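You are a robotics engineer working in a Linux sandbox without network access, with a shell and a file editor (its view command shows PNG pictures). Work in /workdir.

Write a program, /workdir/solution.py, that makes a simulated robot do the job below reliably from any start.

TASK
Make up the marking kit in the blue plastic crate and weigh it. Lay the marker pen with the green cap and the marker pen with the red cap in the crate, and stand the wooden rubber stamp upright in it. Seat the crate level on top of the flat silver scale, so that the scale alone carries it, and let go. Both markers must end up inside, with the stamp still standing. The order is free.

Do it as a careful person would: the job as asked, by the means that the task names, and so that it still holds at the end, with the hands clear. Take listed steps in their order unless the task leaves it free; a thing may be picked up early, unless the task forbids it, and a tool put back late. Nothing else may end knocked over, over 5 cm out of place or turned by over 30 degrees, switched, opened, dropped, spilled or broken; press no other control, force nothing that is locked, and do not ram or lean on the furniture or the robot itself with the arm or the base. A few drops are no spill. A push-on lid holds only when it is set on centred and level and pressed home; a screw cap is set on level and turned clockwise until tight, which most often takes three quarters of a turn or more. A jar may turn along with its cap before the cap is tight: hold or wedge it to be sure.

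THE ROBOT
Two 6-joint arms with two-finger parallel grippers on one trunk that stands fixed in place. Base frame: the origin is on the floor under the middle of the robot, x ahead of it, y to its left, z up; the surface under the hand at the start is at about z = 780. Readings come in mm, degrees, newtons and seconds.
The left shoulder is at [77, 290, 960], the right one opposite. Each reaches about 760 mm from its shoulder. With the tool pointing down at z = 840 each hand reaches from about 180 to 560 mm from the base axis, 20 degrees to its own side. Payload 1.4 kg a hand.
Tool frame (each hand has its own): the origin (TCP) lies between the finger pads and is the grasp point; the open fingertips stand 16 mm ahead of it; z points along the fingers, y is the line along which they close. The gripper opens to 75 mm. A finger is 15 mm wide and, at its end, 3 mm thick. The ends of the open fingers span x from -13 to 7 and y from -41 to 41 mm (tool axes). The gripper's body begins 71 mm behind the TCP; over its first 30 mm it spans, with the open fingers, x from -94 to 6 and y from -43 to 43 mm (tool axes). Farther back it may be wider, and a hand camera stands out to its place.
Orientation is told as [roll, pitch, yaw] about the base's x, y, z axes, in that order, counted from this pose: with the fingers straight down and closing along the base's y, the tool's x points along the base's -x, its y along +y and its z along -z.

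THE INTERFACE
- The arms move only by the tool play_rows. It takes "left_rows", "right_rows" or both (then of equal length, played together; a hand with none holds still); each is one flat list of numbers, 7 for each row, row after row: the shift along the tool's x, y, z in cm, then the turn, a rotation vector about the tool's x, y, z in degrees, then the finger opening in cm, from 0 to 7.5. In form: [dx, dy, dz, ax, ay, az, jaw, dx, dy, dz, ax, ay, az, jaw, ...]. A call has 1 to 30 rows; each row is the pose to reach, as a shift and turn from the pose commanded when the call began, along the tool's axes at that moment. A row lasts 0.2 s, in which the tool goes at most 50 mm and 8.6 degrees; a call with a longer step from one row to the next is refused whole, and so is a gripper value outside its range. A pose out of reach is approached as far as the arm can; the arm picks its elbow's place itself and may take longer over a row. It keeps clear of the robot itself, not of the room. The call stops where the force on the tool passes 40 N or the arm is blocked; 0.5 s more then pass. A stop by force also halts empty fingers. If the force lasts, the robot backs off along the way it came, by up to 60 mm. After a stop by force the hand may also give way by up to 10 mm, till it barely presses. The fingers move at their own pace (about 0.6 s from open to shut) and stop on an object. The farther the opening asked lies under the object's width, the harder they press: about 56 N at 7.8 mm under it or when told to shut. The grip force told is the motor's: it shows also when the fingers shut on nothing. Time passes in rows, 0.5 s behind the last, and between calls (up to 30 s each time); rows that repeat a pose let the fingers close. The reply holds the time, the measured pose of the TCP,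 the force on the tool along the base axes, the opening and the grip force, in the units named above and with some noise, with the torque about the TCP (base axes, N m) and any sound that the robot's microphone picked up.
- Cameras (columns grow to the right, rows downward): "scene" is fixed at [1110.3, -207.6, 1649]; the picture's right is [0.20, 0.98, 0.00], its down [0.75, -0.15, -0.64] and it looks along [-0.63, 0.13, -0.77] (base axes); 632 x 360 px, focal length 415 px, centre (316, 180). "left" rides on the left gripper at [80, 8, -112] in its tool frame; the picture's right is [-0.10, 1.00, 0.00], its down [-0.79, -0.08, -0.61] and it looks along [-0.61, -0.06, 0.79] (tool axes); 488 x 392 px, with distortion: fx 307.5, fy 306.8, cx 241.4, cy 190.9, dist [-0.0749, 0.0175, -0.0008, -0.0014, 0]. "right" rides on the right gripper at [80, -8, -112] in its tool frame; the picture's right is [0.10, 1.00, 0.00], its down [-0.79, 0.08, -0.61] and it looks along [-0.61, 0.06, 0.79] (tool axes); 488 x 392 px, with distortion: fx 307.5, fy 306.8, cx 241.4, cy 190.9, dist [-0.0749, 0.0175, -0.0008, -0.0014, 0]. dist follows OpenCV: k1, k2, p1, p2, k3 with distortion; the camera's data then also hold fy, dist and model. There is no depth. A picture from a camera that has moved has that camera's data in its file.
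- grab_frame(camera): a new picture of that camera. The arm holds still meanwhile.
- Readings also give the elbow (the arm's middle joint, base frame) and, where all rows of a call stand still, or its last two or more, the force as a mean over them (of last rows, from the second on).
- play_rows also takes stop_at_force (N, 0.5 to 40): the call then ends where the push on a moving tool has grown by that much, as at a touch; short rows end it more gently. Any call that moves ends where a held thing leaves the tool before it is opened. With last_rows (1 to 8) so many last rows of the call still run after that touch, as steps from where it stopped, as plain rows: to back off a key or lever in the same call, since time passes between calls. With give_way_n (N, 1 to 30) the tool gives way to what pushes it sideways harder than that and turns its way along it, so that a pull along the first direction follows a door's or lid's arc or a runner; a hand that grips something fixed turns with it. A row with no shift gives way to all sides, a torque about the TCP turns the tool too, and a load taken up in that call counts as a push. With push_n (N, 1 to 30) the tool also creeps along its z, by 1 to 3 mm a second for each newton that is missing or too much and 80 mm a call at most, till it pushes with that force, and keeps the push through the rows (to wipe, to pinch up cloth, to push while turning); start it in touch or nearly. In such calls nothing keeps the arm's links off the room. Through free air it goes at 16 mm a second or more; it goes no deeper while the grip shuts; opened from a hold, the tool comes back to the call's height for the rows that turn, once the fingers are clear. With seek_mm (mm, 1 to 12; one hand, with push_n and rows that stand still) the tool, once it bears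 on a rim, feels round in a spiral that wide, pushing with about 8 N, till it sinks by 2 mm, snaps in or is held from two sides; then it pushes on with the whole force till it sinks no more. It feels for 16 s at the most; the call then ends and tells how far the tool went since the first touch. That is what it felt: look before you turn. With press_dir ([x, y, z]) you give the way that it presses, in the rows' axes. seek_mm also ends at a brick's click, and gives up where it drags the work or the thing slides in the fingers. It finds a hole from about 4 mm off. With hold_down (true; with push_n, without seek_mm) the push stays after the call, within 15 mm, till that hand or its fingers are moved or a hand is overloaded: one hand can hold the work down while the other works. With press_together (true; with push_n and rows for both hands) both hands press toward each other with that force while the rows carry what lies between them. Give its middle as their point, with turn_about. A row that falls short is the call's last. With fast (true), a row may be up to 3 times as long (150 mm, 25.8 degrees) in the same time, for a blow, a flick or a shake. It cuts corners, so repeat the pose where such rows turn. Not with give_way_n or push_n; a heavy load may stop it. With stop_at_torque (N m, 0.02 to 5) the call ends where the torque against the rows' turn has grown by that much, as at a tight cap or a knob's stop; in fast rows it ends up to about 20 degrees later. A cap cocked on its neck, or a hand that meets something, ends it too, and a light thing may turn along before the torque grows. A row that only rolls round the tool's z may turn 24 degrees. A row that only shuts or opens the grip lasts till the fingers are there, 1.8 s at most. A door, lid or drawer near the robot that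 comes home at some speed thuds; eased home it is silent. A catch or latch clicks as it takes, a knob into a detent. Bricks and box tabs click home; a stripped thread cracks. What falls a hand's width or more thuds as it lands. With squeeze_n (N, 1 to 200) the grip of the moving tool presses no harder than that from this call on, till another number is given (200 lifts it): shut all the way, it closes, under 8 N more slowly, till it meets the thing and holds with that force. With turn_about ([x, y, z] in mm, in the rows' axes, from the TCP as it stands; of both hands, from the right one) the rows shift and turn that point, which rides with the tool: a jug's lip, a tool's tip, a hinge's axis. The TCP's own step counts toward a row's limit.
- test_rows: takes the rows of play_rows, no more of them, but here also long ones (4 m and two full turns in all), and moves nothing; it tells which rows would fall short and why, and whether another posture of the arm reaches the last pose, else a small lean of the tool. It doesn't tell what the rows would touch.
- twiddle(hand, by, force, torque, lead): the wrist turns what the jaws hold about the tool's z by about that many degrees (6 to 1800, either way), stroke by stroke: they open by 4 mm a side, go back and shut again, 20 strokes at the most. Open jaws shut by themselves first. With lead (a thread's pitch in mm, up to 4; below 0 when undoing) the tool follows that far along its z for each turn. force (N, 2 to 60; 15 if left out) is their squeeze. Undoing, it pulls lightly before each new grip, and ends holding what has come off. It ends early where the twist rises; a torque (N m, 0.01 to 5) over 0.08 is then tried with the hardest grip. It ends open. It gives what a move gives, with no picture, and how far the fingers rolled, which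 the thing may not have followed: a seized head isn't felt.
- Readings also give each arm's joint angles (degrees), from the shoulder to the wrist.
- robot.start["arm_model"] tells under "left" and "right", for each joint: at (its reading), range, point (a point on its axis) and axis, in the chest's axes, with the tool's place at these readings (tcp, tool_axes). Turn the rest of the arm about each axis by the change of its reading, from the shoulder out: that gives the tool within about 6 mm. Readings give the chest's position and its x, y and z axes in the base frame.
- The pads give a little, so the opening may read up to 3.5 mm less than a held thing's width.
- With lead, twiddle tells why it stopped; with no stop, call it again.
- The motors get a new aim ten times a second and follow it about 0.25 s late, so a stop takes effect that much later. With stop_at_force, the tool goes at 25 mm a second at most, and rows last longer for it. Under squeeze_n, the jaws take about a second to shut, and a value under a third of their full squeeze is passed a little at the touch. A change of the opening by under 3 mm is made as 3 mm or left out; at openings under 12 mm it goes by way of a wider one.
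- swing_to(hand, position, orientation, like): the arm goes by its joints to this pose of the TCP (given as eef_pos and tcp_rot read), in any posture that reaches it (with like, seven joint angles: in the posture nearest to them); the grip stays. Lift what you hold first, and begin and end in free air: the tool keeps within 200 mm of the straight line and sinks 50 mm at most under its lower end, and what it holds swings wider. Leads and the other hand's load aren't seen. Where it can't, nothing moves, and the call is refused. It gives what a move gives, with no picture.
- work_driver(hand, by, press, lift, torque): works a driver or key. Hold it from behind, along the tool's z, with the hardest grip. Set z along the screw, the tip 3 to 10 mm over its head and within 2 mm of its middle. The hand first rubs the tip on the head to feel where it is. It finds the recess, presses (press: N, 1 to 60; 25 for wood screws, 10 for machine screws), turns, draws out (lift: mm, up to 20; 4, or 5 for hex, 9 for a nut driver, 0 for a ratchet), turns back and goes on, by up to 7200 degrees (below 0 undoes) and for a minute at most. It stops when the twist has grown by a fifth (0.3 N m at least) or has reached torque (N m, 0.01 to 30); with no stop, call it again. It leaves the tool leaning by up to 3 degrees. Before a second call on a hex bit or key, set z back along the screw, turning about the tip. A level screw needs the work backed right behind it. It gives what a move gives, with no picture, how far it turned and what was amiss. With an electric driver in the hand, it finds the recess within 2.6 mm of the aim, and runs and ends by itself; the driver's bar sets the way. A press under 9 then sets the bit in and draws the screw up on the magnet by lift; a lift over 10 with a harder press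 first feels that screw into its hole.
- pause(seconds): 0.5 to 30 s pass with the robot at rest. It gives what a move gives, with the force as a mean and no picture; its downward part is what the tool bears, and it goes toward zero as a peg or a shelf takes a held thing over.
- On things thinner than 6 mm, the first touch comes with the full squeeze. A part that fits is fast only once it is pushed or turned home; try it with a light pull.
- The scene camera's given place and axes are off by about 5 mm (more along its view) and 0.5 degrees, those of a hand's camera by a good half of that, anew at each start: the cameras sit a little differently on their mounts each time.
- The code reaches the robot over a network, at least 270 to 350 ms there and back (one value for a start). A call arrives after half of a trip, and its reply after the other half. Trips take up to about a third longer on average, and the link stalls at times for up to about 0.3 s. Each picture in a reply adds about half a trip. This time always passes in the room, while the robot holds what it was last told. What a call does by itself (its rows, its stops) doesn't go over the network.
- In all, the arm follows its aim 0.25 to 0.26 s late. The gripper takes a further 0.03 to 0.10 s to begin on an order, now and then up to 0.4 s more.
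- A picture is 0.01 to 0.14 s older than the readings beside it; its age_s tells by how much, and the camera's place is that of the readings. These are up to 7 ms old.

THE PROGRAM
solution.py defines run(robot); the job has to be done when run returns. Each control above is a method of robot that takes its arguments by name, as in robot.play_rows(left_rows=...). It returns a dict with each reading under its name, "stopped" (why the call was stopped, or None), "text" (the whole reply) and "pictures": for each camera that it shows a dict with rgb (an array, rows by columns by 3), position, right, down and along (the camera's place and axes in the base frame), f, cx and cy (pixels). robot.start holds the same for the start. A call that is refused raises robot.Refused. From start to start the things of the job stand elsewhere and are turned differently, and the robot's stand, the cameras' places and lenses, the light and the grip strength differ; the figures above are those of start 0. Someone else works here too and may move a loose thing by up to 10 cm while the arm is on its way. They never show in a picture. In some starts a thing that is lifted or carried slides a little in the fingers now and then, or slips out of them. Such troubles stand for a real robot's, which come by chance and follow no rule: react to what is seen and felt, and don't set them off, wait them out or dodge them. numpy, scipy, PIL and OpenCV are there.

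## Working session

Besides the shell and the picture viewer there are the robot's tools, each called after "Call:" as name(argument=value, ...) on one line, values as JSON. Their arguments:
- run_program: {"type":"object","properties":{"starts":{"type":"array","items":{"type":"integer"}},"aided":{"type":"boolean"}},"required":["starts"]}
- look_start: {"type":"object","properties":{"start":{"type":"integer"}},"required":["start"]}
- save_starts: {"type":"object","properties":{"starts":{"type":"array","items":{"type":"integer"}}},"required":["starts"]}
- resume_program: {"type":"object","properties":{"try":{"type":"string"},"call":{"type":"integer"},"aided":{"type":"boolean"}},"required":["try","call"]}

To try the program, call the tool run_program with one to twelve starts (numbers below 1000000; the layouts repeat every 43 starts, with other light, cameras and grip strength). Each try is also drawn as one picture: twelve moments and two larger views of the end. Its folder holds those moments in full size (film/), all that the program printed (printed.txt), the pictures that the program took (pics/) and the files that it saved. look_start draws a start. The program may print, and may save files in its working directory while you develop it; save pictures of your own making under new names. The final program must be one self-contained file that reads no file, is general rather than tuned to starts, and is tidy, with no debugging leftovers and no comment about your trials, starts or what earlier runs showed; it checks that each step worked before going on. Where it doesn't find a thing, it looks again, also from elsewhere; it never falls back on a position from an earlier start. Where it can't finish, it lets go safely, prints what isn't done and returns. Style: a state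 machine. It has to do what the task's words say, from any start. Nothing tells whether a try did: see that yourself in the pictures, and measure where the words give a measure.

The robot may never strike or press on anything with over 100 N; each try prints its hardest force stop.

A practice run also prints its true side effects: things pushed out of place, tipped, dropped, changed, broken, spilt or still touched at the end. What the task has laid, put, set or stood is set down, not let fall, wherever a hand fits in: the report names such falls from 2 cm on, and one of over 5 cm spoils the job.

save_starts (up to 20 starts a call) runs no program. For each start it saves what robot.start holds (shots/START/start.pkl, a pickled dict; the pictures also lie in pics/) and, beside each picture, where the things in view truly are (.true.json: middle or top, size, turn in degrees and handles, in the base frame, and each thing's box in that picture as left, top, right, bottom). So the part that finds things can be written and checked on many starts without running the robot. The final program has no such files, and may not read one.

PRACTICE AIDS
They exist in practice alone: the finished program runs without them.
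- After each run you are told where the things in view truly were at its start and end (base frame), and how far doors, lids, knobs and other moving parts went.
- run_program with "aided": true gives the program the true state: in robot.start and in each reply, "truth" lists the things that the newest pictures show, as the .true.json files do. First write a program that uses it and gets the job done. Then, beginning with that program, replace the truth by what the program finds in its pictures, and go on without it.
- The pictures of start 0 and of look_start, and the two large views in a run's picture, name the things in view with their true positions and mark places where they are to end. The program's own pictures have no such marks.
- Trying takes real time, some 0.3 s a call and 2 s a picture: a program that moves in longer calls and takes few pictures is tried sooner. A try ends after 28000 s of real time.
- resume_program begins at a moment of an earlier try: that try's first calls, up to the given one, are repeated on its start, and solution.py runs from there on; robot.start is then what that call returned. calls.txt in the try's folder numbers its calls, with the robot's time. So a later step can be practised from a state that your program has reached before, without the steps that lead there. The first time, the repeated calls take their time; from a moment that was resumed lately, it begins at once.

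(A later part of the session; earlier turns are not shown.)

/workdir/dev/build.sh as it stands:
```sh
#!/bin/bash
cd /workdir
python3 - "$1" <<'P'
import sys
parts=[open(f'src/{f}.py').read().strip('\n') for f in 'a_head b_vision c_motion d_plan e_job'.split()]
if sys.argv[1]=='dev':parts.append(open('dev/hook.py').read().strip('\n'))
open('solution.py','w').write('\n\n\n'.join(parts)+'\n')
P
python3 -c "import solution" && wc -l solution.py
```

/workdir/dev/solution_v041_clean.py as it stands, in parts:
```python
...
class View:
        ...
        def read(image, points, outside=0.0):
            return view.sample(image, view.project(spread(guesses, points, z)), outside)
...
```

Call:
run_program(starts=[7019,7020,7022,7027,7032], aided=true)

```text
start 7019: the program ran to its end; ended at 428 s after 195 calls; force stops 0; side effects: none; picture: runs/051_start7019/film.png
truly, at the start (base frame, mm): marker pen middle [503.0, -394.0, 789.0], turned 111.0 degrees; route crate top [726.0, 15.0, 792.0], turned -170.0 degrees; marker pen middle [691.0, 248.0, 789.0], turned 24.0 degrees; rubber stamp middle [694.0, 349.0, 819.0], turned -27.0 degrees; plastic crate middle [726.0, 15.0, 865.0], turned -170.0 degrees; kitchen scale middle [768.0, -288.0, 789.0], turned 90.0 degrees
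truly, at the end (base frame, mm): marker pen middle [730.0, -266.0, 818.0], turned 140.0 degrees; route crate top [748.0, -278.0, 810.0], turned -176.0 degrees; marker pen middle [653.0, -340.0, 819.0], turned -86.0 degrees; rubber stamp middle [733.0, -215.0, 849.0], turned 4.0 degrees; plastic crate middle [747.0, -278.0, 883.0], turned -176.0 degrees; kitchen scale middle [768.0, -288.0, 789.0], turned 90.0 degrees
truly, parts that move: print key slides from 0 (shut) to 3 (open) mm: -0 at the start, -0 to -0 on the way, -0 at the end; printer lid turns from 0 (shut) to 105 (open) degrees: -0 at the start, -0 to -0 on the way, -0 at the end; kitchen scale tare button slides from 0 (shut) to 2 (open) mm: -0 at the start, -0 to 2 on the way, 2 at the end
Setback in draw_crate: forced at stroke 4
before opening 1; after 0
Setback in draw_crate: the right arm was stopped: out of reach
before opening 3; after 0
Done: the packed crate is seated on the scale.
calls 195 pics 53 clock 426.9 setbacks 2

start 7020: the program ran to its end; ended at 286 s after 143 calls; force stops 0; side effects: none; picture: runs/051_start7020/film.png
truly, at the start (base frame, mm): marker pen middle [340.0, -309.0, 789.0], turned -90.0 degrees; route crate top [510.0, -39.0, 792.0], turned 0.0 degrees; marker pen middle [574.0, 185.0, 789.0], turned 7.0 degrees; rubber stamp middle [510.0, 270.0, 819.0], turned -179.0 degrees; plastic crate middle [510.0, -39.0, 865.0], turned 0.0 degrees; kitchen scale middle [501.0, -342.0, 789.0], turned 13.0 degrees; kitchen scale tare button middle [588.0, -414.0, 799.0], slid to -0.0 (shut 0.0, open 2.0)
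truly, at the end (base frame, mm): marker pen middle [490.0, -329.0, 818.0], turned 136.0 degrees; route crate top [499.0, -319.0, 810.0], turned 0.0 degrees; marker pen middle [399.0, -353.0, 819.0], turned -69.0 degrees; rubber stamp middle [567.0, -313.0, 849.0], turned 169.0 degrees; plastic crate middle [499.0, -319.0, 883.0], turned 0.0 degrees; kitchen scale middle [501.0, -342.0, 789.0], turned 13.0 degrees
truly, parts that move: kitchen scale tare button slides from 0 (shut) to 2 (open) mm: -0 at the start, -0 to -0 on the way, -0 at the end; printer lid turns from 0 (shut) to 105 (open) degrees: -0 at the start, -0 to -0 on the way, -0 at the end
Setback in draw_crate: forced at stroke 3
before opening 0; after 0
Done: the packed crate is seated on the scale.
calls 143 pics 41 clock 284.8 setbacks 1

start 7022: the program ran to its end; ended at 292 s after 142 calls; force stops 0; side effects: none; picture: runs/051_start7022/film.png
truly, at the start (base frame, mm): marker pen middle [397.0, -267.0, 789.0], turned -90.0 degrees; route crate top [560.0, 60.0, 792.0], turned 0.0 degrees; marker pen middle [650.0, 301.0, 789.0], turned -99.0 degrees; rubber stamp middle [489.0, 324.0, 819.0], turned -131.0 degrees; plastic crate middle [560.0, 60.0, 865.0], turned 0.0 degrees; kitchen scale middle [549.0, -229.0, 789.0], turned -93.0 degrees; kitchen scale tare button middle [455.0, -292.0, 799.0], slid to -0.0 (shut 0.0, open 2.0)
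truly, at the end (base frame, mm): marker pen middle [551.0, -212.0, 818.0], turned 121.0 degrees; route crate top [544.0, -221.0, 810.0], turned 0.0 degrees; marker pen middle [454.0, -196.0, 820.0], turned 80.0 degrees; rubber stamp middle [491.0, -256.0, 849.0], turned 126.0 degrees; plastic crate middle [544.0, -221.0, 883.0], turned 0.0 degrees; kitchen scale middle [549.0, -229.0, 789.0], turned -93.0 degrees
truly, parts that move: kitchen scale tare button slides from 0 (shut) to 2 (open) mm: -0 at the start, -0 to -0 on the way, -0 at the end; printer lid turns from 0 (shut) to 105 (open) degrees: -0 at the start, -0 to -0 on the way, -0 at the end
Setback in draw_crate: forced at stroke 2
before opening 5; after 5
Done: the packed crate is seated on the scale.
calls 142 pics 40 clock 291.3 setbacks 1

start 7027: the program ran to its end; ended at 229 s after 112 calls; force stops 0; side effects: none; picture: runs/051_start7027/film.png
truly, at the start (base frame, mm): marker pen middle [279.0, -410.0, 789.0], turned 68.0 degrees; route crate top [497.0, -50.0, 792.0], turned 0.0 degrees; marker pen middle [594.0, 221.0, 789.0], turned 134.0 degrees; rubber stamp middle [300.0, 197.0, 819.0], turned -91.0 degrees; plastic crate middle [497.0, -50.0, 865.0], turned 0.0 degrees; kitchen scale middle [497.0, -320.0, 789.0], turned 90.0 degrees; kitchen scale tare button middle [587.0, -252.0, 799.0], slid to -0.0 (shut 0.0, open 2.0)
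truly, at the end (base frame, mm): marker pen middle [513.0, -240.0, 818.0], turned 127.0 degrees; route crate top [496.0, -263.0, 810.0], turned 0.0 degrees; marker pen middle [416.0, -294.0, 819.0], turned 121.0 degrees; rubber stamp middle [558.0, -231.0, 849.0], turned 2.0 degrees; plastic crate middle [496.0, -263.0, 883.0], turned 0.0 degrees; kitchen scale middle [497.0, -320.0, 789.0], turned 90.0 degrees
truly, parts that move: kitchen scale tare button slides from 0 (shut) to 2 (open) mm: -0 at the start, -0 to -0 on the way, -0 at the end
Setback in draw_crate: forced at stroke 3
before opening 1; after 0
Done: the packed crate is seated on the scale.
calls 112 pics 30 clock 228.3 setbacks 1

start 7032: the program ran to its end; ended at 277 s after 139 calls; force stops 0; side effects: none; picture: runs/051_start7032/film.png
truly, at the start (base frame, mm): marker pen middle [377.0, -247.0, 789.0], turned -69.0 degrees; route crate top [560.0, 43.0, 792.0], turned 0.0 degrees; marker pen middle [600.0, 243.0, 789.0], turned -7.0 degrees; rubber stamp middle [444.0, 253.0, 819.0], turned -118.0 degrees; plastic crate middle [560.0, 43.0, 865.0], turned 0.0 degrees; kitchen scale middle [560.0, -227.0, 789.0], turned 90.0 degrees
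truly, at the end (base frame, mm): marker pen middle [546.0, -172.0, 818.0], turned -39.0 degrees; route crate top [555.0, -212.0, 810.0], turned -1.0 degrees; marker pen middle [459.0, -255.0, 819.0], turned -78.0 degrees; rubber stamp middle [565.0, -97.0, 849.0], turned 174.0 degrees; plastic crate middle [555.0, -212.0, 883.0], turned -1.0 degrees; kitchen scale middle [560.0, -227.0, 789.0], turned 90.0 degrees
truly, parts that move: kitchen scale tare button slides from 0 (shut) to 2 (open) mm: -0 at the start, -0 to 2 on the way, 2 at the end
Setback in draw_crate: forced at stroke 1
before opening 4; after 4
Done: the packed crate is seated on the scale.
calls 139 pics 39 clock 276.6 setbacks 1
```

```bash
cd /workdir; dev/build.sh; awk 'length>120' solution.py | wc -l; grep -c "dev hook" solution.py; wc -l solution.py; cp -r src dev/src_v052; cp solution.py dev/solution_v052_clean.py; python3 -c "import ast;ast.parse(open('solution.py').read())"; diff dev/solution_v041_clean.py solution.py
```

```text
1777 solution.py
0
0
1777 solution.py
1178a1179,1183
> def grips_wall(arm):
>     """Whether the fingers are shut on something as thick as a wall of the crate."""
>     return arm.jaw == 0 and 5 < arm.width < 18
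> 
> 
1670c1675
<         if not 5 < arm.width < 18:
---
>         if not grips_wall(arm):
1684c1689
<         if not 5 < arm.width < 18:
---
>         if not grips_wall(arm):
1742c1747
<         """Lower a held thing till it touches, open the fingers and draw back."""
---
>         """Lower a held thing, or the tipped crate, till it rests; open the fingers and draw back."""
1748a1754,1757
>         elif grips_wall(arm) and self.stand[3] > 0:
>             tool = self.crate.inverse() @ arm.pose
>             self.stand[3] = resting_lean(self.stand, self.scale)
>             arm.play(arm.aim.line_to(self.crate @ tool, 5))
```

Call:
run_program(starts=[8000,8001,8002,8003,8004,8005,8006,8007,8008,8009,8010,8011])

```text
start 8000: the program ran to its end; ended at 314 s after 144 calls; force stops 0; side effects: none; picture: runs/052_start8000/film.png
truly, at the start (base frame, mm): marker pen middle [405.0, -177.0, 789.0], turned -104.0 degrees; route crate top [560.0, 190.0, 792.0], turned 0.0 degrees; marker pen middle [600.0, 420.0, 789.0], turned 0.0 degrees; rubber stamp middle [486.0, 388.0, 819.0], turned 3.0 degrees; plastic crate middle [560.0, 190.0, 865.0], turned 0.0 degrees; kitchen scale middle [591.0, -108.0, 789.0], turned -82.0 degrees; kitchen scale tare button middle [511.0, -188.0, 799.0], slid to -0.0 (shut 0.0, open 2.0)
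truly, at the end (base frame, mm): marker pen middle [571.0, -27.0, 818.0], turned -12.0 degrees; route crate top [591.0, -59.0, 810.0], turned 4.0 degrees; marker pen middle [463.0, -96.0, 819.0], turned -87.0 degrees; rubber stamp middle [624.0, 62.0, 849.0], turned 4.0 degrees; plastic crate middle [591.0, -59.0, 883.0], turned 4.0 degrees; kitchen scale middle [591.0, -108.0, 789.0], turned -82.0 degrees
truly, parts that move: kitchen scale tare button slides from 0 (shut) to 2 (open) mm: -0 at the start, -0 to -0 on the way, -0 at the end; printer lid turns from 0 (shut) to 105 (open) degrees: -0 at the start, -0 to -0 on the way, -0 at the end; print key slides from 0 (shut) to 3 (open) mm: -0 at the start, -0 to -0 on the way, -0 at the end
Done: the packed crate is seated on the scale.

start 8001: the program ran to its end; ended at 360 s after 163 calls; force stops 0; side effects: none; picture: runs/052_start8001/film.png
truly, at the start (base frame, mm): marker pen middle [423.0, -257.0, 789.0], turned -44.0 degrees; route crate top [576.0, 2.0, 792.0], turned 0.0 degrees; marker pen middle [772.0, 311.0, 789.0], turned -79.0 degrees; rubber stamp middle [426.0, 348.0, 819.0], turned 111.0 degrees; plastic crate middle [576.0, 2.0, 865.0], turned 0.0 degrees; kitchen scale middle [671.0, -290.0, 789.0], turned 89.0 degrees
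truly, at the end (base frame, mm): marker pen middle [655.0, -293.0, 818.0], turned 134.0 degrees; route crate top [652.0, -276.0, 810.0], turned 0.0 degrees; marker pen middle [549.0, -293.0, 818.0], turned -107.0 degrees; rubber stamp middle [731.0, -241.0, 849.0], turned 178.0 degrees; plastic crate middle [651.0, -276.0, 883.0], turned 0.0 degrees; kitchen scale middle [671.0, -290.0, 789.0], turned 89.0 degrees
truly, parts that move: kitchen scale tare button slides from 0 (shut) to 2 (open) mm: -0 at the start, -0 to 2 on the way, 2 at the end; print key slides from 0 (shut) to 3 (open) mm: -0 at the start, -0 to -0 on the way, -0 at the end; printer lid turns from 0 (shut) to 105 (open) degrees: -0 at the start, -0 to -0 on the way, -0 at the end
Done: the packed crate is seated on the scale.

start 8002: the program ran to its end; ended at 329 s after 163 calls; force stops 0; side effects: none; picture: runs/052_start8002/film.png
truly, at the start (base frame, mm): marker pen middle [351.0, -249.0, 789.0], turned -100.0 degrees; route crate top [608.0, 0.0, 792.0], turned 0.0 degrees; marker pen middle [635.0, 300.0, 789.0], turned -25.0 degrees; rubber stamp middle [417.0, 218.0, 819.0], turned -175.0 degrees; plastic crate middle [608.0, 0.0, 865.0], turned 0.0 degrees; kitchen scale middle [608.0, -270.0, 789.0], turned 90.0 degrees; kitchen scale tare button middle [698.0, -202.0, 799.0], slid to -0.0 (shut 0.0, open 2.0)
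truly, at the end (base frame, mm): marker pen middle [621.0, -224.0, 818.0], turned 164.0 degrees; route crate top [606.0, -253.0, 810.0], turned -2.0 degrees; marker pen middle [498.0, -281.0, 819.0], turned -103.0 degrees; rubber stamp middle [668.0, -206.0, 849.0], turned 179.0 degrees; plastic crate middle [606.0, -253.0, 883.0], turned -2.0 degrees; kitchen scale middle [608.0, -270.0, 789.0], turned 90.0 degrees
truly, parts that move: kitchen scale tare button slides from 0 (shut) to 2 (open) mm: -0 at the start, -0 to -0 on the way, -0 at the end; print key slides from 0 (shut) to 3 (open) mm: -0 at the start, -0 to -0 on the way, -0 at the end; printer lid turns from 0 (shut) to 105 (open) degrees: -0 at the start, -0 to -0 on the way, -0 at the end
Done: the packed crate is seated on the scale.

start 8003: the program ran to its end; ended at 299 s after 142 calls; force stops 0; side effects: none; picture: runs/052_start8003/film.png
truly, at the start (base frame, mm): marker pen middle [473.0, -465.0, 789.0], turned 89.0 degrees; route crate top [693.0, -20.0, 792.0], turned -2.0 degrees; marker pen middle [698.0, 199.0, 789.0], turned -14.0 degrees; rubber stamp middle [543.0, 239.0, 819.0], turned -138.0 degrees; plastic crate middle [693.0, -20.0, 865.0], turned -2.0 degrees; kitchen scale middle [639.0, -380.0, 789.0], turned 88.0 degrees
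truly, at the end (base frame, mm): marker pen middle [668.0, -334.0, 818.0], turned -28.0 degrees; route crate top [636.0, -340.0, 810.0], turned -2.0 degrees; marker pen middle [481.0, -393.0, 819.0], turned -108.0 degrees; rubber stamp middle [632.0, -282.0, 849.0], turned 157.0 degrees; plastic crate middle [636.0, -340.0, 883.0], turned -2.0 degrees; kitchen scale middle [639.0, -380.0, 789.0], turned 88.0 degrees
truly, parts that move: kitchen scale tare button slides from 0 (shut) to 2 (open) mm: -0 at the start, -0 to -0 on the way, -0 at the end; print key slides from 0 (shut) to 3 (open) mm: -0 at the start, -0 to -0 on the way, -0 at the end
Done: the packed crate is seated on the scale.

start 8004: the program ran to its end; ended at 264 s after 130 calls; force stops 0; side effects: none; picture: runs/052_start8004/film.png
truly, at the start (base frame, mm): marker pen middle [375.0, -203.0, 789.0], turned 109.0 degrees; route crate top [566.0, 106.0, 792.0], turned 0.0 degrees; marker pen middle [600.0, 325.0, 789.0], turned 0.0 degrees; rubber stamp middle [513.0, 422.0, 819.0], turned 103.0 degrees; plastic crate middle [566.0, 106.0, 865.0], turned 0.0 degrees; kitchen scale middle [579.0, -199.0, 789.0], turned 75.0 degrees
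truly, at the end (base frame, mm): marker pen middle [585.0, -136.0, 818.0], turned -24.0 degrees; route crate top [579.0, -184.0, 810.0], turned -3.0 degrees; marker pen middle [493.0, -244.0, 818.0], turned -120.0 degrees; rubber stamp middle [481.0, -163.0, 849.0], turned 105.0 degrees; plastic crate middle [578.0, -184.0, 883.0], turned -3.0 degrees; kitchen scale middle [579.0, -199.0, 789.0], turned 75.0 degrees
truly, parts that move: printer lid turns from 0 (shut) to 105 (open) degrees: -0 at the start, -0 to -0 on the way, -0 at the end; kitchen scale tare button slides from 0 (shut) to 2 (open) mm: -0 at the start, -0 to 2 on the way, 2 at the end
Done: the packed crate is seated on the scale.

start 8005: the program ran to its end; ended at 361 s after 179 calls; force stops 0; side effects: none; picture: runs/052_start8005/film.png
truly, at the start (base frame, mm): marker pen middle [421.0, -329.0, 789.0], turned -146.0 degrees; marker pen middle [743.0, 193.0, 789.0], turned -105.0 degrees; rubber stamp middle [436.0, 157.0, 819.0], turned -57.0 degrees; plastic crate middle [628.0, -76.0, 865.0], turned -177.0 degrees; kitchen scale middle [648.0, -393.0, 789.0], turned -76.0 degrees; kitchen scale tare button middle [576.0, -481.0, 799.0], slid to -0.0 (shut 0.0, open 2.0)
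truly, at the end (base frame, mm): marker pen middle [648.0, -306.0, 818.0], turned 111.0 degrees; route crate top [631.0, -374.0, 810.0], turned 179.0 degrees; marker pen middle [534.0, -362.0, 819.0], turned 63.0 degrees; rubber stamp middle [709.0, -351.0, 849.0], turned -13.0 degrees; plastic crate middle [631.0, -374.0, 883.0], turned 179.0 degrees; kitchen scale middle [648.0, -393.0, 789.0], turned -76.0 degrees
truly, parts that move: kitchen scale tare button slides from 0 (shut) to 2 (open) mm: -0 at the start, -0 to -0 on the way, -0 at the end; print key slides from 0 (shut) to 3 (open) mm: -0 at the start, -0 to -0 on the way, -0 at the end; printer lid turns from 0 (shut) to 105 (open) degrees: -0 at the start, -0 to -0 on the way, -0 at the end
Done: the packed crate is seated on the scale.

start 8006: the program ran to its end; ended at 232 s after 118 calls; force stops 0; side effects: none; picture: runs/052_start8006/film.png
truly, at the start (base frame, mm): marker pen middle [384.0, -144.0, 789.0], turned -115.0 degrees; route crate top [510.0, 103.0, 792.0], turned 0.0 degrees; marker pen middle [562.0, 291.0, 789.0], turned -179.0 degrees; rubber stamp middle [333.0, 426.0, 819.0], turned 171.0 degrees; plastic crate middle [510.0, 103.0, 865.0], turned 0.0 degrees; kitchen scale middle [562.0, -213.0, 789.0], turned 91.0 degrees; wrapped parcel middle [665.0, -427.0, 812.0], turned -89.0 degrees
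truly, at the end (base frame, mm): marker pen middle [587.0, -162.0, 818.0], turned -159.0 degrees; route crate top [560.0, -179.0, 810.0], turned 1.0 degrees; marker pen middle [495.0, -161.0, 819.0], turned -103.0 degrees; rubber stamp middle [551.0, -136.0, 849.0], turned 166.0 degrees; plastic crate middle [559.0, -179.0, 883.0], turned 1.0 degrees; kitchen scale middle [562.0, -213.0, 789.0], turned 91.0 degrees
truly, parts that move: kitchen scale tare button slides from 0 (shut) to 2 (open) mm: -0 at the start, -0 to -0 on the way, -0 at the end; printer lid turns from 0 (shut) to 105 (open) degrees: -0 at the start, -0 to -0 on the way, -0 at the end; print key slides from 0 (shut) to 3 (open) mm: -0 at the start, -0 to -0 on the way, -0 at the end
Done: the packed crate is seated on the scale.

start 8007: the program ran to its end; ended at 307 s after 140 calls; force stops 0; side effects: none; picture: runs/052_start8007/film.png
truly, at the start (base frame, mm): marker pen middle [380.0, -239.0, 789.0], turned -68.0 degrees; route crate top [560.0, 102.0, 792.0], turned 0.0 degrees; marker pen middle [600.0, 332.0, 789.0], turned 0.0 degrees; rubber stamp middle [561.0, 410.0, 819.0], turned -91.0 degrees; plastic crate middle [560.0, 102.0, 865.0], turned 0.0 degrees; kitchen scale middle [665.0, -215.0, 789.0], turned 84.0 degrees
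truly, at the end (base frame, mm): marker pen middle [669.0, -134.0, 818.0], turned 145.0 degrees; route crate top [662.0, -173.0, 810.0], turned -2.0 degrees; marker pen middle [567.0, -228.0, 819.0], turned -122.0 degrees; rubber stamp middle [702.0, -96.0, 849.0], turned -136.0 degrees; plastic crate middle [661.0, -173.0, 883.0], turned -2.0 degrees; kitchen scale middle [665.0, -215.0, 789.0], turned 84.0 degrees
truly, parts that move: kitchen scale tare button slides from 0 (shut) to 2 (open) mm: -0 at the start, -0 to -0 on the way, -0 at the end; printer lid turns from 0 (shut) to 105 (open) degrees: -0 at the start, -0 to -0 on the way, -0 at the end
Setback in pick: the fingers did not get the red marker (0 mm)
Done: the packed crate is seated on the scale.

start 8008: the program ran to its end; ended at 360 s after 166 calls; force stops 0; side effects: none; picture: runs/052_start8008/film.png
truly, at the start (base frame, mm): marker pen middle [503.0, -394.0, 789.0], turned 111.0 degrees; route crate top [726.0, 15.0, 792.0], turned -170.0 degrees; marker pen middle [691.0, 248.0, 789.0], turned 24.0 degrees; rubber stamp middle [694.0, 349.0, 819.0], turned -27.0 degrees; plastic crate middle [726.0, 15.0, 865.0], turned -170.0 degrees; kitchen scale middle [768.0, -288.0, 789.0], turned 90.0 degrees
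truly, at the end (base frame, mm): marker pen middle [778.0, -198.0, 818.0], turned -36.0 degrees; route crate top [748.0, -287.0, 810.0], turned -179.0 degrees; marker pen middle [659.0, -337.0, 819.0], turned -74.0 degrees; rubber stamp middle [829.0, -168.0, 849.0], turned 1.0 degrees; plastic crate middle [748.0, -287.0, 883.0], turned -179.0 degrees; kitchen scale middle [768.0, -288.0, 789.0], turned 90.0 degrees
truly, parts that move: kitchen scale tare button slides from 0 (shut) to 2 (open) mm: -0 at the start, -0 to -0 on the way, -0 at the end
Setback in draw_crate: the right arm was stopped: out of reach
Done: the packed crate is seated on the scale.

start 8009: the program ran to its end; ended at 227 s after 116 calls; force stops 0; side effects: none; picture: runs/052_start8009/film.png
truly, at the start (base frame, mm): marker pen middle [340.0, -309.0, 789.0], turned -90.0 degrees; route crate top [510.0, -39.0, 792.0], turned 0.0 degrees; marker pen middle [574.0, 185.0, 789.0], turned 7.0 degrees; rubber stamp middle [510.0, 270.0, 819.0], turned -179.0 degrees; plastic crate middle [510.0, -39.0, 865.0], turned 0.0 degrees; kitchen scale middle [501.0, -342.0, 789.0], turned 13.0 degrees
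truly, at the end (base frame, mm): marker pen middle [510.0, -347.0, 818.0], turned 137.0 degrees; route crate top [505.0, -310.0, 810.0], turned 0.0 degrees; marker pen middle [402.0, -324.0, 818.0], turned -87.0 degrees; rubber stamp middle [541.0, -280.0, 849.0], turned -176.0 degrees; plastic crate middle [505.0, -310.0, 883.0], turned 0.0 degrees; kitchen scale middle [501.0, -342.0, 789.0], turned 13.0 degrees
truly, parts that move: kitchen scale tare button slides from 0 (shut) to 2 (open) mm: -0 at the start, -0 to -0 on the way, -0 at the end; printer lid turns from 0 (shut) to 105 (open) degrees: -0 at the start, -0 to -0 on the way, -0 at the end
Done: the packed crate is seated on the scale.

start 8010: the program ran to its end; ended at 311 s after 147 calls; force stops 0; side effects: none; picture: runs/052_start8010/film.png
truly, at the start (base frame, mm): marker pen middle [405.0, -338.0, 789.0], turned -173.0 degrees; route crate top [697.0, 50.0, 792.0], turned 1.0 degrees; marker pen middle [717.0, 279.0, 789.0], turned -11.0 degrees; rubber stamp middle [461.0, 352.0, 819.0], turned 126.0 degrees; plastic crate middle [697.0, 50.0, 865.0], turned 1.0 degrees; kitchen scale middle [666.0, -293.0, 789.0], turned 82.0 degrees
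truly, at the end (base frame, mm): marker pen middle [678.0, -225.0, 820.0], turned -22.0 degrees; route crate top [654.0, -276.0, 810.0], turned 0.0 degrees; marker pen middle [552.0, -325.0, 819.0], turned -119.0 degrees; rubber stamp middle [672.0, -176.0, 849.0], turned -133.0 degrees; plastic crate middle [654.0, -276.0, 883.0], turned 0.0 degrees; kitchen scale middle [666.0, -293.0, 789.0], turned 82.0 degrees
truly, parts that move: kitchen scale tare button slides from 0 (shut) to 2 (open) mm: -0 at the start, -0 to 2 on the way, 2 at the end
Done: the packed crate is seated on the scale.

start 8011: the program ran to its end; ended at 260 s after 124 calls; force stops 0; side effects: none; picture: runs/052_start8011/film.png
truly, at the start (base frame, mm): marker pen middle [397.0, -267.0, 789.0], turned -90.0 degrees; route crate top [560.0, 60.0, 792.0], turned 0.0 degrees; marker pen middle [650.0, 301.0, 789.0], turned -99.0 degrees; rubber stamp middle [489.0, 324.0, 819.0], turned -131.0 degrees; plastic crate middle [560.0, 60.0, 865.0], turned 0.0 degrees; kitchen scale middle [549.0, -229.0, 789.0], turned -93.0 degrees; kitchen scale tare button middle [455.0, -292.0, 799.0], slid to -0.0 (shut 0.0, open 2.0)
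truly, at the end (base frame, mm): marker pen middle [583.0, -115.0, 818.0], turned 0.0 degrees; route crate top [549.0, -211.0, 810.0], turned -1.0 degrees; marker pen middle [427.0, -160.0, 820.0], turned 79.0 degrees; rubber stamp middle [566.0, -93.0, 849.0], turned 179.0 degrees; plastic crate middle [549.0, -211.0, 883.0], turned -1.0 degrees; kitchen scale middle [549.0, -229.0, 789.0], turned -93.0 degrees
truly, parts that move: kitchen scale tare button slides from 0 (shut) to 2 (open) mm: -0 at the start, -0 to -0 on the way, -0 at the end; printer lid turns from 0 (shut) to 105 (open) degrees: -0 at the start, -0 to -0 on the way, -0 at the end
Done: the packed crate is seated on the scale.
```

```bash
cd /workdir; sed -n 1,420p solution.py
```

```text
"""Make up the marking kit in the blue crate and seat the crate on the scale.

A state machine (Job) surveys the bench, decides on one step, does it and surveys again. It draws the crate within
easy reach, sets the markers and the stamp into it one by one under the hand cameras, tips the crate up by its right
wall, draws it onto the scale, and looks at the kit once more. After a setback it lets go and takes a new survey.

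Lengths are in mm and angles in radians, in the robot's base frame, unless a name says otherwise.
"""
import copy
from dataclasses import dataclass, field

import cv2
import numpy as np
from scipy import ndimage, optimize
from scipy.spatial.transform import Rotation

TABLE = 780.0
UP = np.array([0.0, 0.0, 1.0])
CRATE_HALF = np.array([200.0, 150.0])
CRATE_HEIGHT, CRATE_FLOOR, CRATE_WALL = 170.0, 12.0, 12.0
SCALE_HALF, SCALE_HEIGHT = np.array([120.0, 105.0]), 18.0
PARCEL_HALF, PARCEL_HEIGHT = np.array([112.0, 60.0]), 64.0
LABEL_HALF = np.array([75.0, 50.0])
PEN_HALF, PEN_RADIUS = 67.5, 9.0
KNOB_HEIGHT, KNOB_RADIUS = 61.0, 17.0
rad = np.radians
HORIZON_DIP, LEAST_DIP = rad(9), rad(12)


# ---------------------------------------------------------------- geometry

def turn(axis, angle):
    """Rotation matrix (or a stack of them) about the axis 'x', 'y' or 'z'."""
    angle = np.asarray(angle, float)
    k = 'xyz'.index(axis)
    i, j = (k + 1) % 3, (k + 2) % 3
    matrix = np.zeros(angle.shape + (3, 3))
    matrix[..., k, k] = 1
    matrix[..., i, i] = matrix[..., j, j] = np.cos(angle)
    matrix[..., j, i], matrix[..., i, j] = np.sin(angle), -np.sin(angle)
    return matrix


def wrap(angle, period=2 * np.pi):
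    return (angle + period / 2) % period - period / 2


def unit(vector):
    return vector / np.linalg.norm(vector, axis=-1, keepdims=True)


def excess(value, size):
    """A cost that is nothing up to zero, and grows with the square of what lies above."""
    return (np.maximum(value, 0) / size) ** 2


def grid(*axes):
    """All combinations of the given values, one in each row."""
    return np.stack(np.meshgrid(*axes, indexing='ij'), -1).reshape(-1, len(axes)).astype(float)


@dataclass
class Pose:
    p: np.ndarray
    R: np.ndarray = field(default_factory=lambda: np.eye(3))

    @staticmethod
    def flat(x, y, z, yaw=0.0):
        return Pose(np.array([x, y, z], float), turn('z', yaw))

    @property
    def yaw(self):
        return float(np.arctan2(self.R[1, 0], self.R[0, 0]))

    def to_base(self, points):
        return np.asarray(points, float) @ self.R.T + self.p

    def to_local(self, points):
        return (np.asarray(points, float) - self.p) @ self.R

    def inverse(self):
        return Pose(-self.p @ self.R, self.R.T)

    def shifted(self, shift):
        return Pose(self.p + shift, self.R)

    def __matmul__(self, other):
        return Pose(self.to_base(other.p), self.R @ other.R)

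    def angle_to(self, other):
        return float(Rotation.from_matrix(self.R.T @ other.R).magnitude())

    def line_to(self, other, step, step_angle=rad(6)):
        """Poses on the straight way to another pose, this one left out."""
        spin = Rotation.from_matrix(self.R.T @ other.R).as_rotvec()
        count = int(max(np.linalg.norm(other.p - self.p) / step, np.linalg.norm(spin) / step_angle)) + 1
        return [Pose(self.p + share * (other.p - self.p), self.R @ Rotation.from_rotvec(share * spin).as_matrix())
                for share in np.arange(1, count + 1) / count]


@dataclass
class Box:
    pose: Pose
    half: np.ndarray

    @staticmethod
    def standing(foot, half, height):
        return Box(foot @ Pose(UP * height / 2), np.array([half[0], half[1], height / 2]))

    def distance(self, points):
        """Signed distance of points from the box."""
        beyond = np.abs(self.pose.to_local(points)) - self.half
        return np.linalg.norm(np.maximum(beyond, 0), axis=-1) + np.minimum(beyond.max(-1), 0)


def gaps(middles, radii, boxes):
    """For each ball, its distance from the nearest box."""
    least = np.full(middles.shape[:-1], 200.0)
    for box in boxes:
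        least = np.minimum(least, box.distance(middles.reshape(-1, 3)).reshape(least.shape))
    return least - radii


def outline(half, corner, spacing):
    """Points round a rounded rectangle, and the outward normal at each."""
    points, normals = [], []
    for quarter in range(4):
        along, across = (half[1], half[0]) if quarter % 2 == 0 else half
        spin = turn('z', quarter * np.pi / 2)[:2, :2]
        for offset in np.linspace(corner - along, along - corner, int(2 * (along - corner) / spacing) + 1):
            points.append(spin @ [across, offset])
            normals.append(spin @ [1.0, 0.0])
        diagonal = np.sqrt([0.5, 0.5])
        points.append(spin @ ([across - corner, along - corner] + corner * diagonal))
        normals.append(spin @ diagonal)
    return np.array(points), np.array(normals)


def at_height(points, z):
    return np.concatenate([points, np.full(points.shape[:-1] + (1,), float(z))], -1)


# ---------------------------------------------------------------- seeing

def ramp(value, low, high):
    return np.clip((value - low) / (high - low), 0, 1)


class View:
    """One picture, with its camera and a map (0 to 1) for each colour of interest.

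    Lines of sight that hardly dip may pass over the bench, to shelves and cartons with the crate's and stamp's colours.
    """

    def __init__(self, picture):
        axes = np.array([picture['right'], picture['down'], picture['along']], float).T
        self.pose = Pose(np.array(picture['position'], float), axes)
        self.focal = np.array([picture['f'], picture.get('fy', picture['f'])], float)
        self.centre = np.array([picture['cx'], picture['cy']], float)
        self.dist = np.array(picture.get('dist', np.zeros(5)), float)
        rgb = cv2.GaussianBlur(np.asarray(picture['rgb'], np.float32), (0, 0), 0.6)
        level = np.log(rgb + 12)
        chroma = level - level[..., 1:2]
        bluish = chroma[..., 2] - chroma[..., 0] > 0.25
        greyish = (np.abs(chroma).max(-1) < 0.35) & ~bluish & (rgb.max(-1) < 245) & (rgb.max(-1) > 20)
        if greyish.any():
            level -= np.median(chroma[greyish], 0)
        r, g, b = np.moveaxis(level, -1, 0)
        hue = (r - g) / np.maximum(r - b, 0.05)
        self.light, self.peak, self.warmth = level.min(-1), level.max(-1), r - b
        rays = (np.dstack(np.indices(r.shape)[::-1]) - self.centre) / self.focal
        self.on_bench = unit(at_height(rays, 1)) @ axes[2] < -np.sin(HORIZON_DIP)
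        self.colour = {
            'blue': ramp(np.minimum(b - g, 0.6 * (b - r)), 0.1, 0.3) * self.on_bench,
            'green': ramp(g - np.maximum(r, b), 0.12, 0.34),
            'red': ramp(r - g, 0.25, 0.6) * ramp(hue, 0.62, 0.8),
            'wood': ramp(r - b, 0.2, 0.5) * ramp(hue, 0.8, 0.62) * ramp(hue, 0.1, 0.25) * self.on_bench,
        }
        self.hidden = np.zeros(r.shape, np.uint8)

    def project(self, points):
        local = self.pose.to_local(points)
        depth = np.maximum(local[..., 2], 1.0)
        x, y = np.clip(local[..., 0] / depth, -2, 2), np.clip(local[..., 1] / depth, -2, 2)
        k1, k2, p1, p2, k3 = self.dist
        r2 = x * x + y * y
        gain = 1 + r2 * (k1 + r2 * (k2 + r2 * k3))
        bent = [x * gain + 2 * p1 * x * y + p2 * (r2 + 2 * x * x), y * gain + p1 * (r2 + 2 * y * y) + 2 * p2 * x * y]
        return np.stack(bent, -1) * self.focal + self.centre

    def on_plane(self, pixel, z):
        """The point at height z that a pixel shows, and the size of that pixel there."""
        flat = ((np.asarray(pixel, float) - self.centre) / self.focal).reshape(1, 1, 2)
        ray = self.pose.R @ np.append(cv2.undistortPoints(flat, np.eye(3), self.dist).ravel(), 1)
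        depth = (z - self.pose.p[2]) / min(ray[2], -1e-3)
        return self.pose.p + depth * ray, depth / self.focal[0]

    def sample(self, image, pixels, outside=0.0):
        return ndimage.map_coordinates(image, [pixels[..., 1], pixels[..., 0]], order=1, cval=outside)

    def draw(self, parts):
        """The silhouette of convex parts, each given by its corner points."""
        mask = np.zeros(self.light.shape, np.uint8)
        for part in parts:
            hull = cv2.convexHull(np.round(self.project(part) * 16).astype(np.int32))
            cv2.fillConvexPoly(mask, hull, 1, shift=4)
        return mask

    def hide(self, centres, radii):
        """Mark what lies behind these balls as unseen."""
        depths = self.pose.to_local(centres)[:, 2]
        for pixel, radius, depth in zip(self.project(centres), radii, depths):
            if depth > 1.5 * radius:
                cv2.circle(self.hidden, tuple(int(v) for v in pixel), int(radius * self.focal[0] / depth) + 3, 1, -1)

    def screened(self, walls, place):
        """This picture, with those of the crate's walls that stand before a place marked as unseen."""
        corners = grid([-1, 1], [-1, 1], [-1, 1])
        between = [wall.pose.to_base(corners * (wall.half + 8)) for wall in walls
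                   if wall.pose.to_local([self.pose.p, place])[:, wall.half.argmin()].prod() < 0]
        view = copy.copy(self)
        blue = cv2.dilate((self.colour['blue'] > 0.3).astype(np.uint8), np.ones((3, 3)))
        view.hidden = self.hidden | (self.draw(between) & blue)
        return view

    def shows(self, points, walls):
        """Whether points lie near by, well inside what this picture shows, and not behind a wall."""
        clear = cv2.erode(1 - self.hidden, np.ones((25, 25)), borderValue=0)
        rays = self.pose.p - points
        lines = points + np.linspace(0, 1, 30)[:, None, None] * rays
        return ((self.sample(clear, self.project(points)) > 0) & (np.linalg.norm(rays, axis=1) < 520)
                & (gaps(lines, 0, walls).min(0) > 8))

    def blobs(self, colour, least, most):
        """The middles of a colour's patches in the work area, with an area between two bounds; largest first."""
        mask = cv2.morphologyEx((self.colour[colour] > 0.5).astype(np.uint8), cv2.MORPH_CLOSE, np.ones((5, 5)))
        _, _, stats, middles = cv2.connectedComponentsWithStats(mask)
        found = []
        for pixels, middle in zip(stats[1:, cv2.CC_STAT_AREA], middles[1:]):
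            place, size = self.on_plane(middle, TABLE + 30)
            steep = unit(self.pose.p - place)[2] > np.sin(LEAST_DIP)
            if pixels >= 4 and least < pixels * size ** 2 < most and steep and in_work_area(place):
                found.append((pixels * size ** 2, middle))
        return [middle for _, middle in sorted(found, key=lambda blob: -blob[0])]


def in_work_area(place):
    return 170 < place[0] < 1050 and abs(place[1]) < 640


def narrow_down(score, best, spans, rounds=5, count=5):
    """Climb a score, which takes a stack of guesses, on ever finer grids."""
    steps = grid(*[np.linspace(-1, 1, count)] * len(best))
    spans, value = np.array(spans, float), 0.0
    for _ in range(rounds):
        guesses = best + steps * spans
        values = score(guesses)
        best, value, spans = guesses[values.argmax()], float(values.max()), spans * 0.5
    return best, value


def spread(guesses, points, z):
    """Model points set at each guess of (x, y, yaw)."""
    return points @ np.swapaxes(turn('z', guesses[:, 2]), 1, 2) + at_height(guesses[:, None, :2], z)


def simplex(cost, first, steps, effort=300):
    first = np.array(first, float)
    corners = np.vstack([first, first + np.diag(steps)])
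    options = dict(initial_simplex=corners, maxfev=effort, xatol=0.2, fatol=1e-4)
    result = optimize.minimize(cost, first, method='Nelder-Mead', options=options)
    return result.x, float(result.fun)


def overlap(view, mask, drawn):
    """Shared part of a mask and a model's silhouette over their union, with unseen pixels left out."""
    seen = (1 - view.hidden) & view.on_bench
    drawn = drawn & seen
    shared = cv2.countNonZero(drawn & mask)
    return shared / max(cv2.countNonZero(drawn | (mask & seen)), 1)


SCALE_TOP = at_height(outline(SCALE_HALF, 16, 8)[0], SCALE_HEIGHT)
CRATE_HULL = np.vstack([at_height(outline(CRATE_HALF - inset, 14, 400)[0], z) for inset, z in ((3, 2), (0, 168))])


def crate_patch(view):
    """The largest blue patch of the work area and those near it, which an arm may have cut off; holes are filled in."""
    mask = cv2.morphologyEx((view.colour['blue'] > 0.6).astype(np.uint8), cv2.MORPH_CLOSE, np.ones((3, 3)))
    mask = cv2.morphologyEx(ndimage.binary_fill_holes(mask).astype(np.uint8), cv2.MORPH_OPEN, np.ones((7, 7)))
    _, labels, stats, middles = cv2.connectedComponentsWithStats(mask)
    places, sizes = zip(*(view.on_plane(middle, TABLE + CRATE_HEIGHT / 2) for middle in middles))
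    for label in np.argsort(-stats[1:, cv2.CC_STAT_AREA]) + 1:
        if in_work_area(places[label]) and stats[label, cv2.CC_STAT_AREA] * sizes[label] ** 2 > 20000:
            near = np.linalg.norm(np.array(places) - places[label], axis=1) < 330
            return mask & near[labels], places[label]
    return None, None


def crate_pose(stand, scale=None):
    """The middle of the underside for a stand (x, y, yaw, lean); a lean raises the right side.

    The crate is as low as the table and the scale let it be.
    """
    x, y, yaw, lean = stand
    pose = Pose(np.array([x, y, 0.0]), turn('z', yaw) @ turn('x', -lean))
    height = TABLE + abs(np.sin(lean)) * (CRATE_HALF[1] - 5)
    if scale is not None:
        below = pose.to_local(scale.to_base(SCALE_TOP) - UP * (TABLE + SCALE_HEIGHT))
        covered = (np.abs(below[:, :2]) < CRATE_HALF - 15).all(-1)
        if covered.any():
            height = max(height, TABLE + SCALE_HEIGHT + below[covered, 2].max())
    return pose.shifted(UP * height)


def resting_lean(stand, scale):
    """The lean that the crate takes by itself."""
    return min(rad(np.arange(0, 12, 0.5)), key=lambda lean: crate_pose([*stand[:3], lean], scale).p[2])


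def fit_crate(view, scale, lean, guess=None):
    """The stand (x, y, yaw, lean) of a crate with a known lean, from its silhouette, or None."""
    mask, place = crate_patch(view)
    if mask is None:
        return None

    def stand(v):
        return np.array([v[0], v[1], wrap(rad(v[2]), np.pi), lean])

    def cost(v):
        return -overlap(view, mask, view.draw([crate_pose(stand(v), scale).to_base(CRATE_HULL)]))

    firsts = sorted(([*place[:2], yaw] for yaw in range(-90, 90, 15)), key=cost)[:2]
    if guess is not None:
        firsts[1] = [*guess[:2], np.degrees(guess[2])]
    best, _ = min((simplex(cost, first, [15, 15, 4]) for first in firsts), key=lambda fit: fit[1])
    best, value = simplex(cost, best, [5, 5, 1.5])
    return stand(best) if -value > 0.85 else None


def fit_plate(view, half, z, middle, reach, clear_of, bright=False):
    """The rounded rectangle at height z, near a middle and clear of a box, whose edges show best: (pose, score)."""
    cell = 3.0
    count = int((reach + np.linalg.norm(half) + 15) / cell)
    steps = np.arange(-count, count + 1) * cell
    places = at_height(grid(steps, steps).reshape(len(steps), -1, 2) + middle[:2], z)
    pixels = view.project(places)
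    blocked = cv2.dilate(np.maximum(view.hidden, view.colour['blue'] > 0.6).astype(np.uint8), np.ones((5, 5)))
    seen = cv2.erode((view.sample(blocked, pixels, 1) == 0).astype(np.float32), np.ones((5, 5)))
    grain = view.on_plane(view.project(at_height(middle[:2], z)), z)[1]
    light = view.sample(cv2.GaussianBlur(view.light, (0, 0), max(0.3, 0.4 * cell / grain)), pixels)
    light = cv2.GaussianBlur(light, (0, 0), 0.8)
    slope_x, slope_y = np.gradient(light)
    points, normals = outline(half, 16, cell)
    size = 2 * int(np.linalg.norm(half) / cell + 2) + 1
    inside = (np.abs(steps)[:, None] <= reach) & (np.abs(steps) <= reach) & (clear_of.distance(places) > 0.7 * half[1])

    def gather(image, offsets):
        kernel = np.zeros((size, size), np.float32)
        np.add.at(kernel, tuple(np.round(offsets / cell).astype(int).T + size // 2), 1 / len(offsets))
        return cv2.filter2D(image.astype(np.float32), -1, kernel, borderType=cv2.BORDER_CONSTANT)

    def firm(slope):
        return slope / (np.abs(slope) + 0.04)

    face = grid(np.arange(14 - half[0], half[0] - 14, 6), np.arange(14 - half[1], half[1] - 14, 6))
    roughness = firm(np.hypot(slope_x, slope_y)) * seen
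    best = (None, -1.0)
    for yaw in rad(np.arange(-90, 90, 2.5)):
        spin = turn('z', yaw)[:2, :2]
        total = 0
        for axis in (0, 1):
            across, along = spin[:, axis], spin[:, 1 - axis]
            edge = firm(slope_x * across[0] + slope_y * across[1])
            clutter = np.abs(firm(slope_x * along[0] + slope_y * along[1]))
            for sign in (1, -1):
                side = points[normals[:, axis] * sign > 0.9] @ spin.T
                total = total + gather(((-sign * edge if bright else np.abs(edge)) - 0.7 * clutter) * seen, side) / 4
        score = total / (gather(seen, points @ spin.T) + 0.25) * 1.25
        if not bright:
            score = score - 0.4 * gather(roughness, face @ spin.T) / (gather(seen, face @ spin.T) + 0.01)
        row, column = np.unravel_index(np.where(inside, score, -1).argmax(), score.shape)
        if score[row, column] > best[1]:
            best = (Pose.flat(middle[0] + steps[row], middle[1] + steps[column], TABLE, yaw), float(score[row, column]))
    return best


PEN_CAP = grid(np.linspace(22, 63, 6), [-5, 0, 5], [0])
PEN_TAIL = grid([-64], [-4, 0, 4], [0])
PEN_BARREL = grid(np.linspace(-54, 12, 7), [-4, 4], [0])
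PEN_FLANKS = grid(np.linspace(-54, 12, 7), [-16, 16], [0])
PEN_AROUND = np.vstack([grid(np.linspace(22, 63, 5), [-15, 15], [0]), grid([-73, 73], [-4, 0, 4], [0]), PEN_BARREL])


def fit_pen(view, pixel, colour, floor):
    """The pen whose cap or tail shows at a pixel, lying at a floor's height: (pose with x toward the cap, score)."""
    z = floor + PEN_RADIUS
    tint = view.colour[colour]

    def score(guesses):
        def read(image, points, outside=0.0):
            return view.sample(image, view.project(spread(guesses, points, z)), outside)
        flanks = read(view.light, PEN_FLANKS, 9.0)
        contrast = ramp(read(view.light, PEN_BARREL) - flanks, 0, 0.9).mean(-1)
        return (read(tint, PEN_CAP).mean(-1) + 0.35 * read(tint, PEN_TAIL).mean(-1) + 0.65 * contrast
                - 1.2 * read(tint, PEN_AROUND).mean(-1)) / 2

    place = view.on_plane(pixel, z)[0]
    along, yaw = grid([-63, -52, -42, -32, -22, 64], rad(np.arange(0, 360, 5))).T
    guesses = np.stack([place[0] + along * np.cos(yaw), place[1] + along * np.sin(yaw), yaw], -1)
    fits = [narrow_down(score, first, [8, 8, rad(7)]) for first in guesses[np.argsort(-score(guesses))[:3]]]
    (x, y, heading), value = max(fits, key=lambda fit: fit[1])
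    return Pose.flat(x, y, z, heading), value


def ball(radius, z):
    lift, around = rad(grid(np.arange(-75, 90, 25), np.arange(0, 360, 24))).T
    return radius * np.stack([np.cos(lift) * np.cos(around), np.cos(lift) * np.sin(around), np.sin(lift)], -1) + z * UP
```

```bash
cd /workdir; ls runs/052_start8001 runs/052_start8001/film; cat runs/052_start8001/printed.txt | head; ls dev; ls runs | wc -l
```

```text
runs/052_start8001:
calls.txt
film
film.png
pics
printed.txt
solution.py

runs/052_start8001/film:
00_0s.png
01_25s.png
02_45s.png
03_84s.png
04_133s.png
05_176s.png
06_257s.png
07_304s.png
08_319s.png
09_328s.png
10_335s.png
11_360s.png
Done: the packed crate is seated on the scale.
G.pkl
allviews.py
build.sh
collect.py
d.sh
droop.py
e1.py
ed.py
exp1.py
exp2.py
hand.pkl
hook.py
hp.py
kin.py
lay.py
lib0.py
m0.png
m1.png
m2.png
mont.py
ov.py
pics.py
s.sh
shape.py
shape2.py
sim.py
slide.py
solution_v035_clean.py
solution_v041_clean.py
solution_v052_clean.py
src_v012
src_v014
src_v020
src_v023
src_v024
src_v025
src_v026
src_v028
src_v030
src_v033
src_v035
src_v041
src_v052
t.py
t1.py
t10.py
t11.py
t12.py
t13.py
t14.py
t15.py
t16.py
t17.py
t18.py
t19.py
t2.py
t20.pkl
t20.py
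t21.py
t22.py
t23.py
t24.py
t27.py
t3.py
t4.py
t5.py
t6.py
t7.py
t8.py
t9.py
tl.py
tlean.py
tp.py
ts.py
ts.txt
ts2.py
tv.pkl
tv.py
tv2.pkl
tv2.py
tw.pkl
tw.py
tw2.py
tw3.py
v.png
views.pkl
vis0.py
264
```

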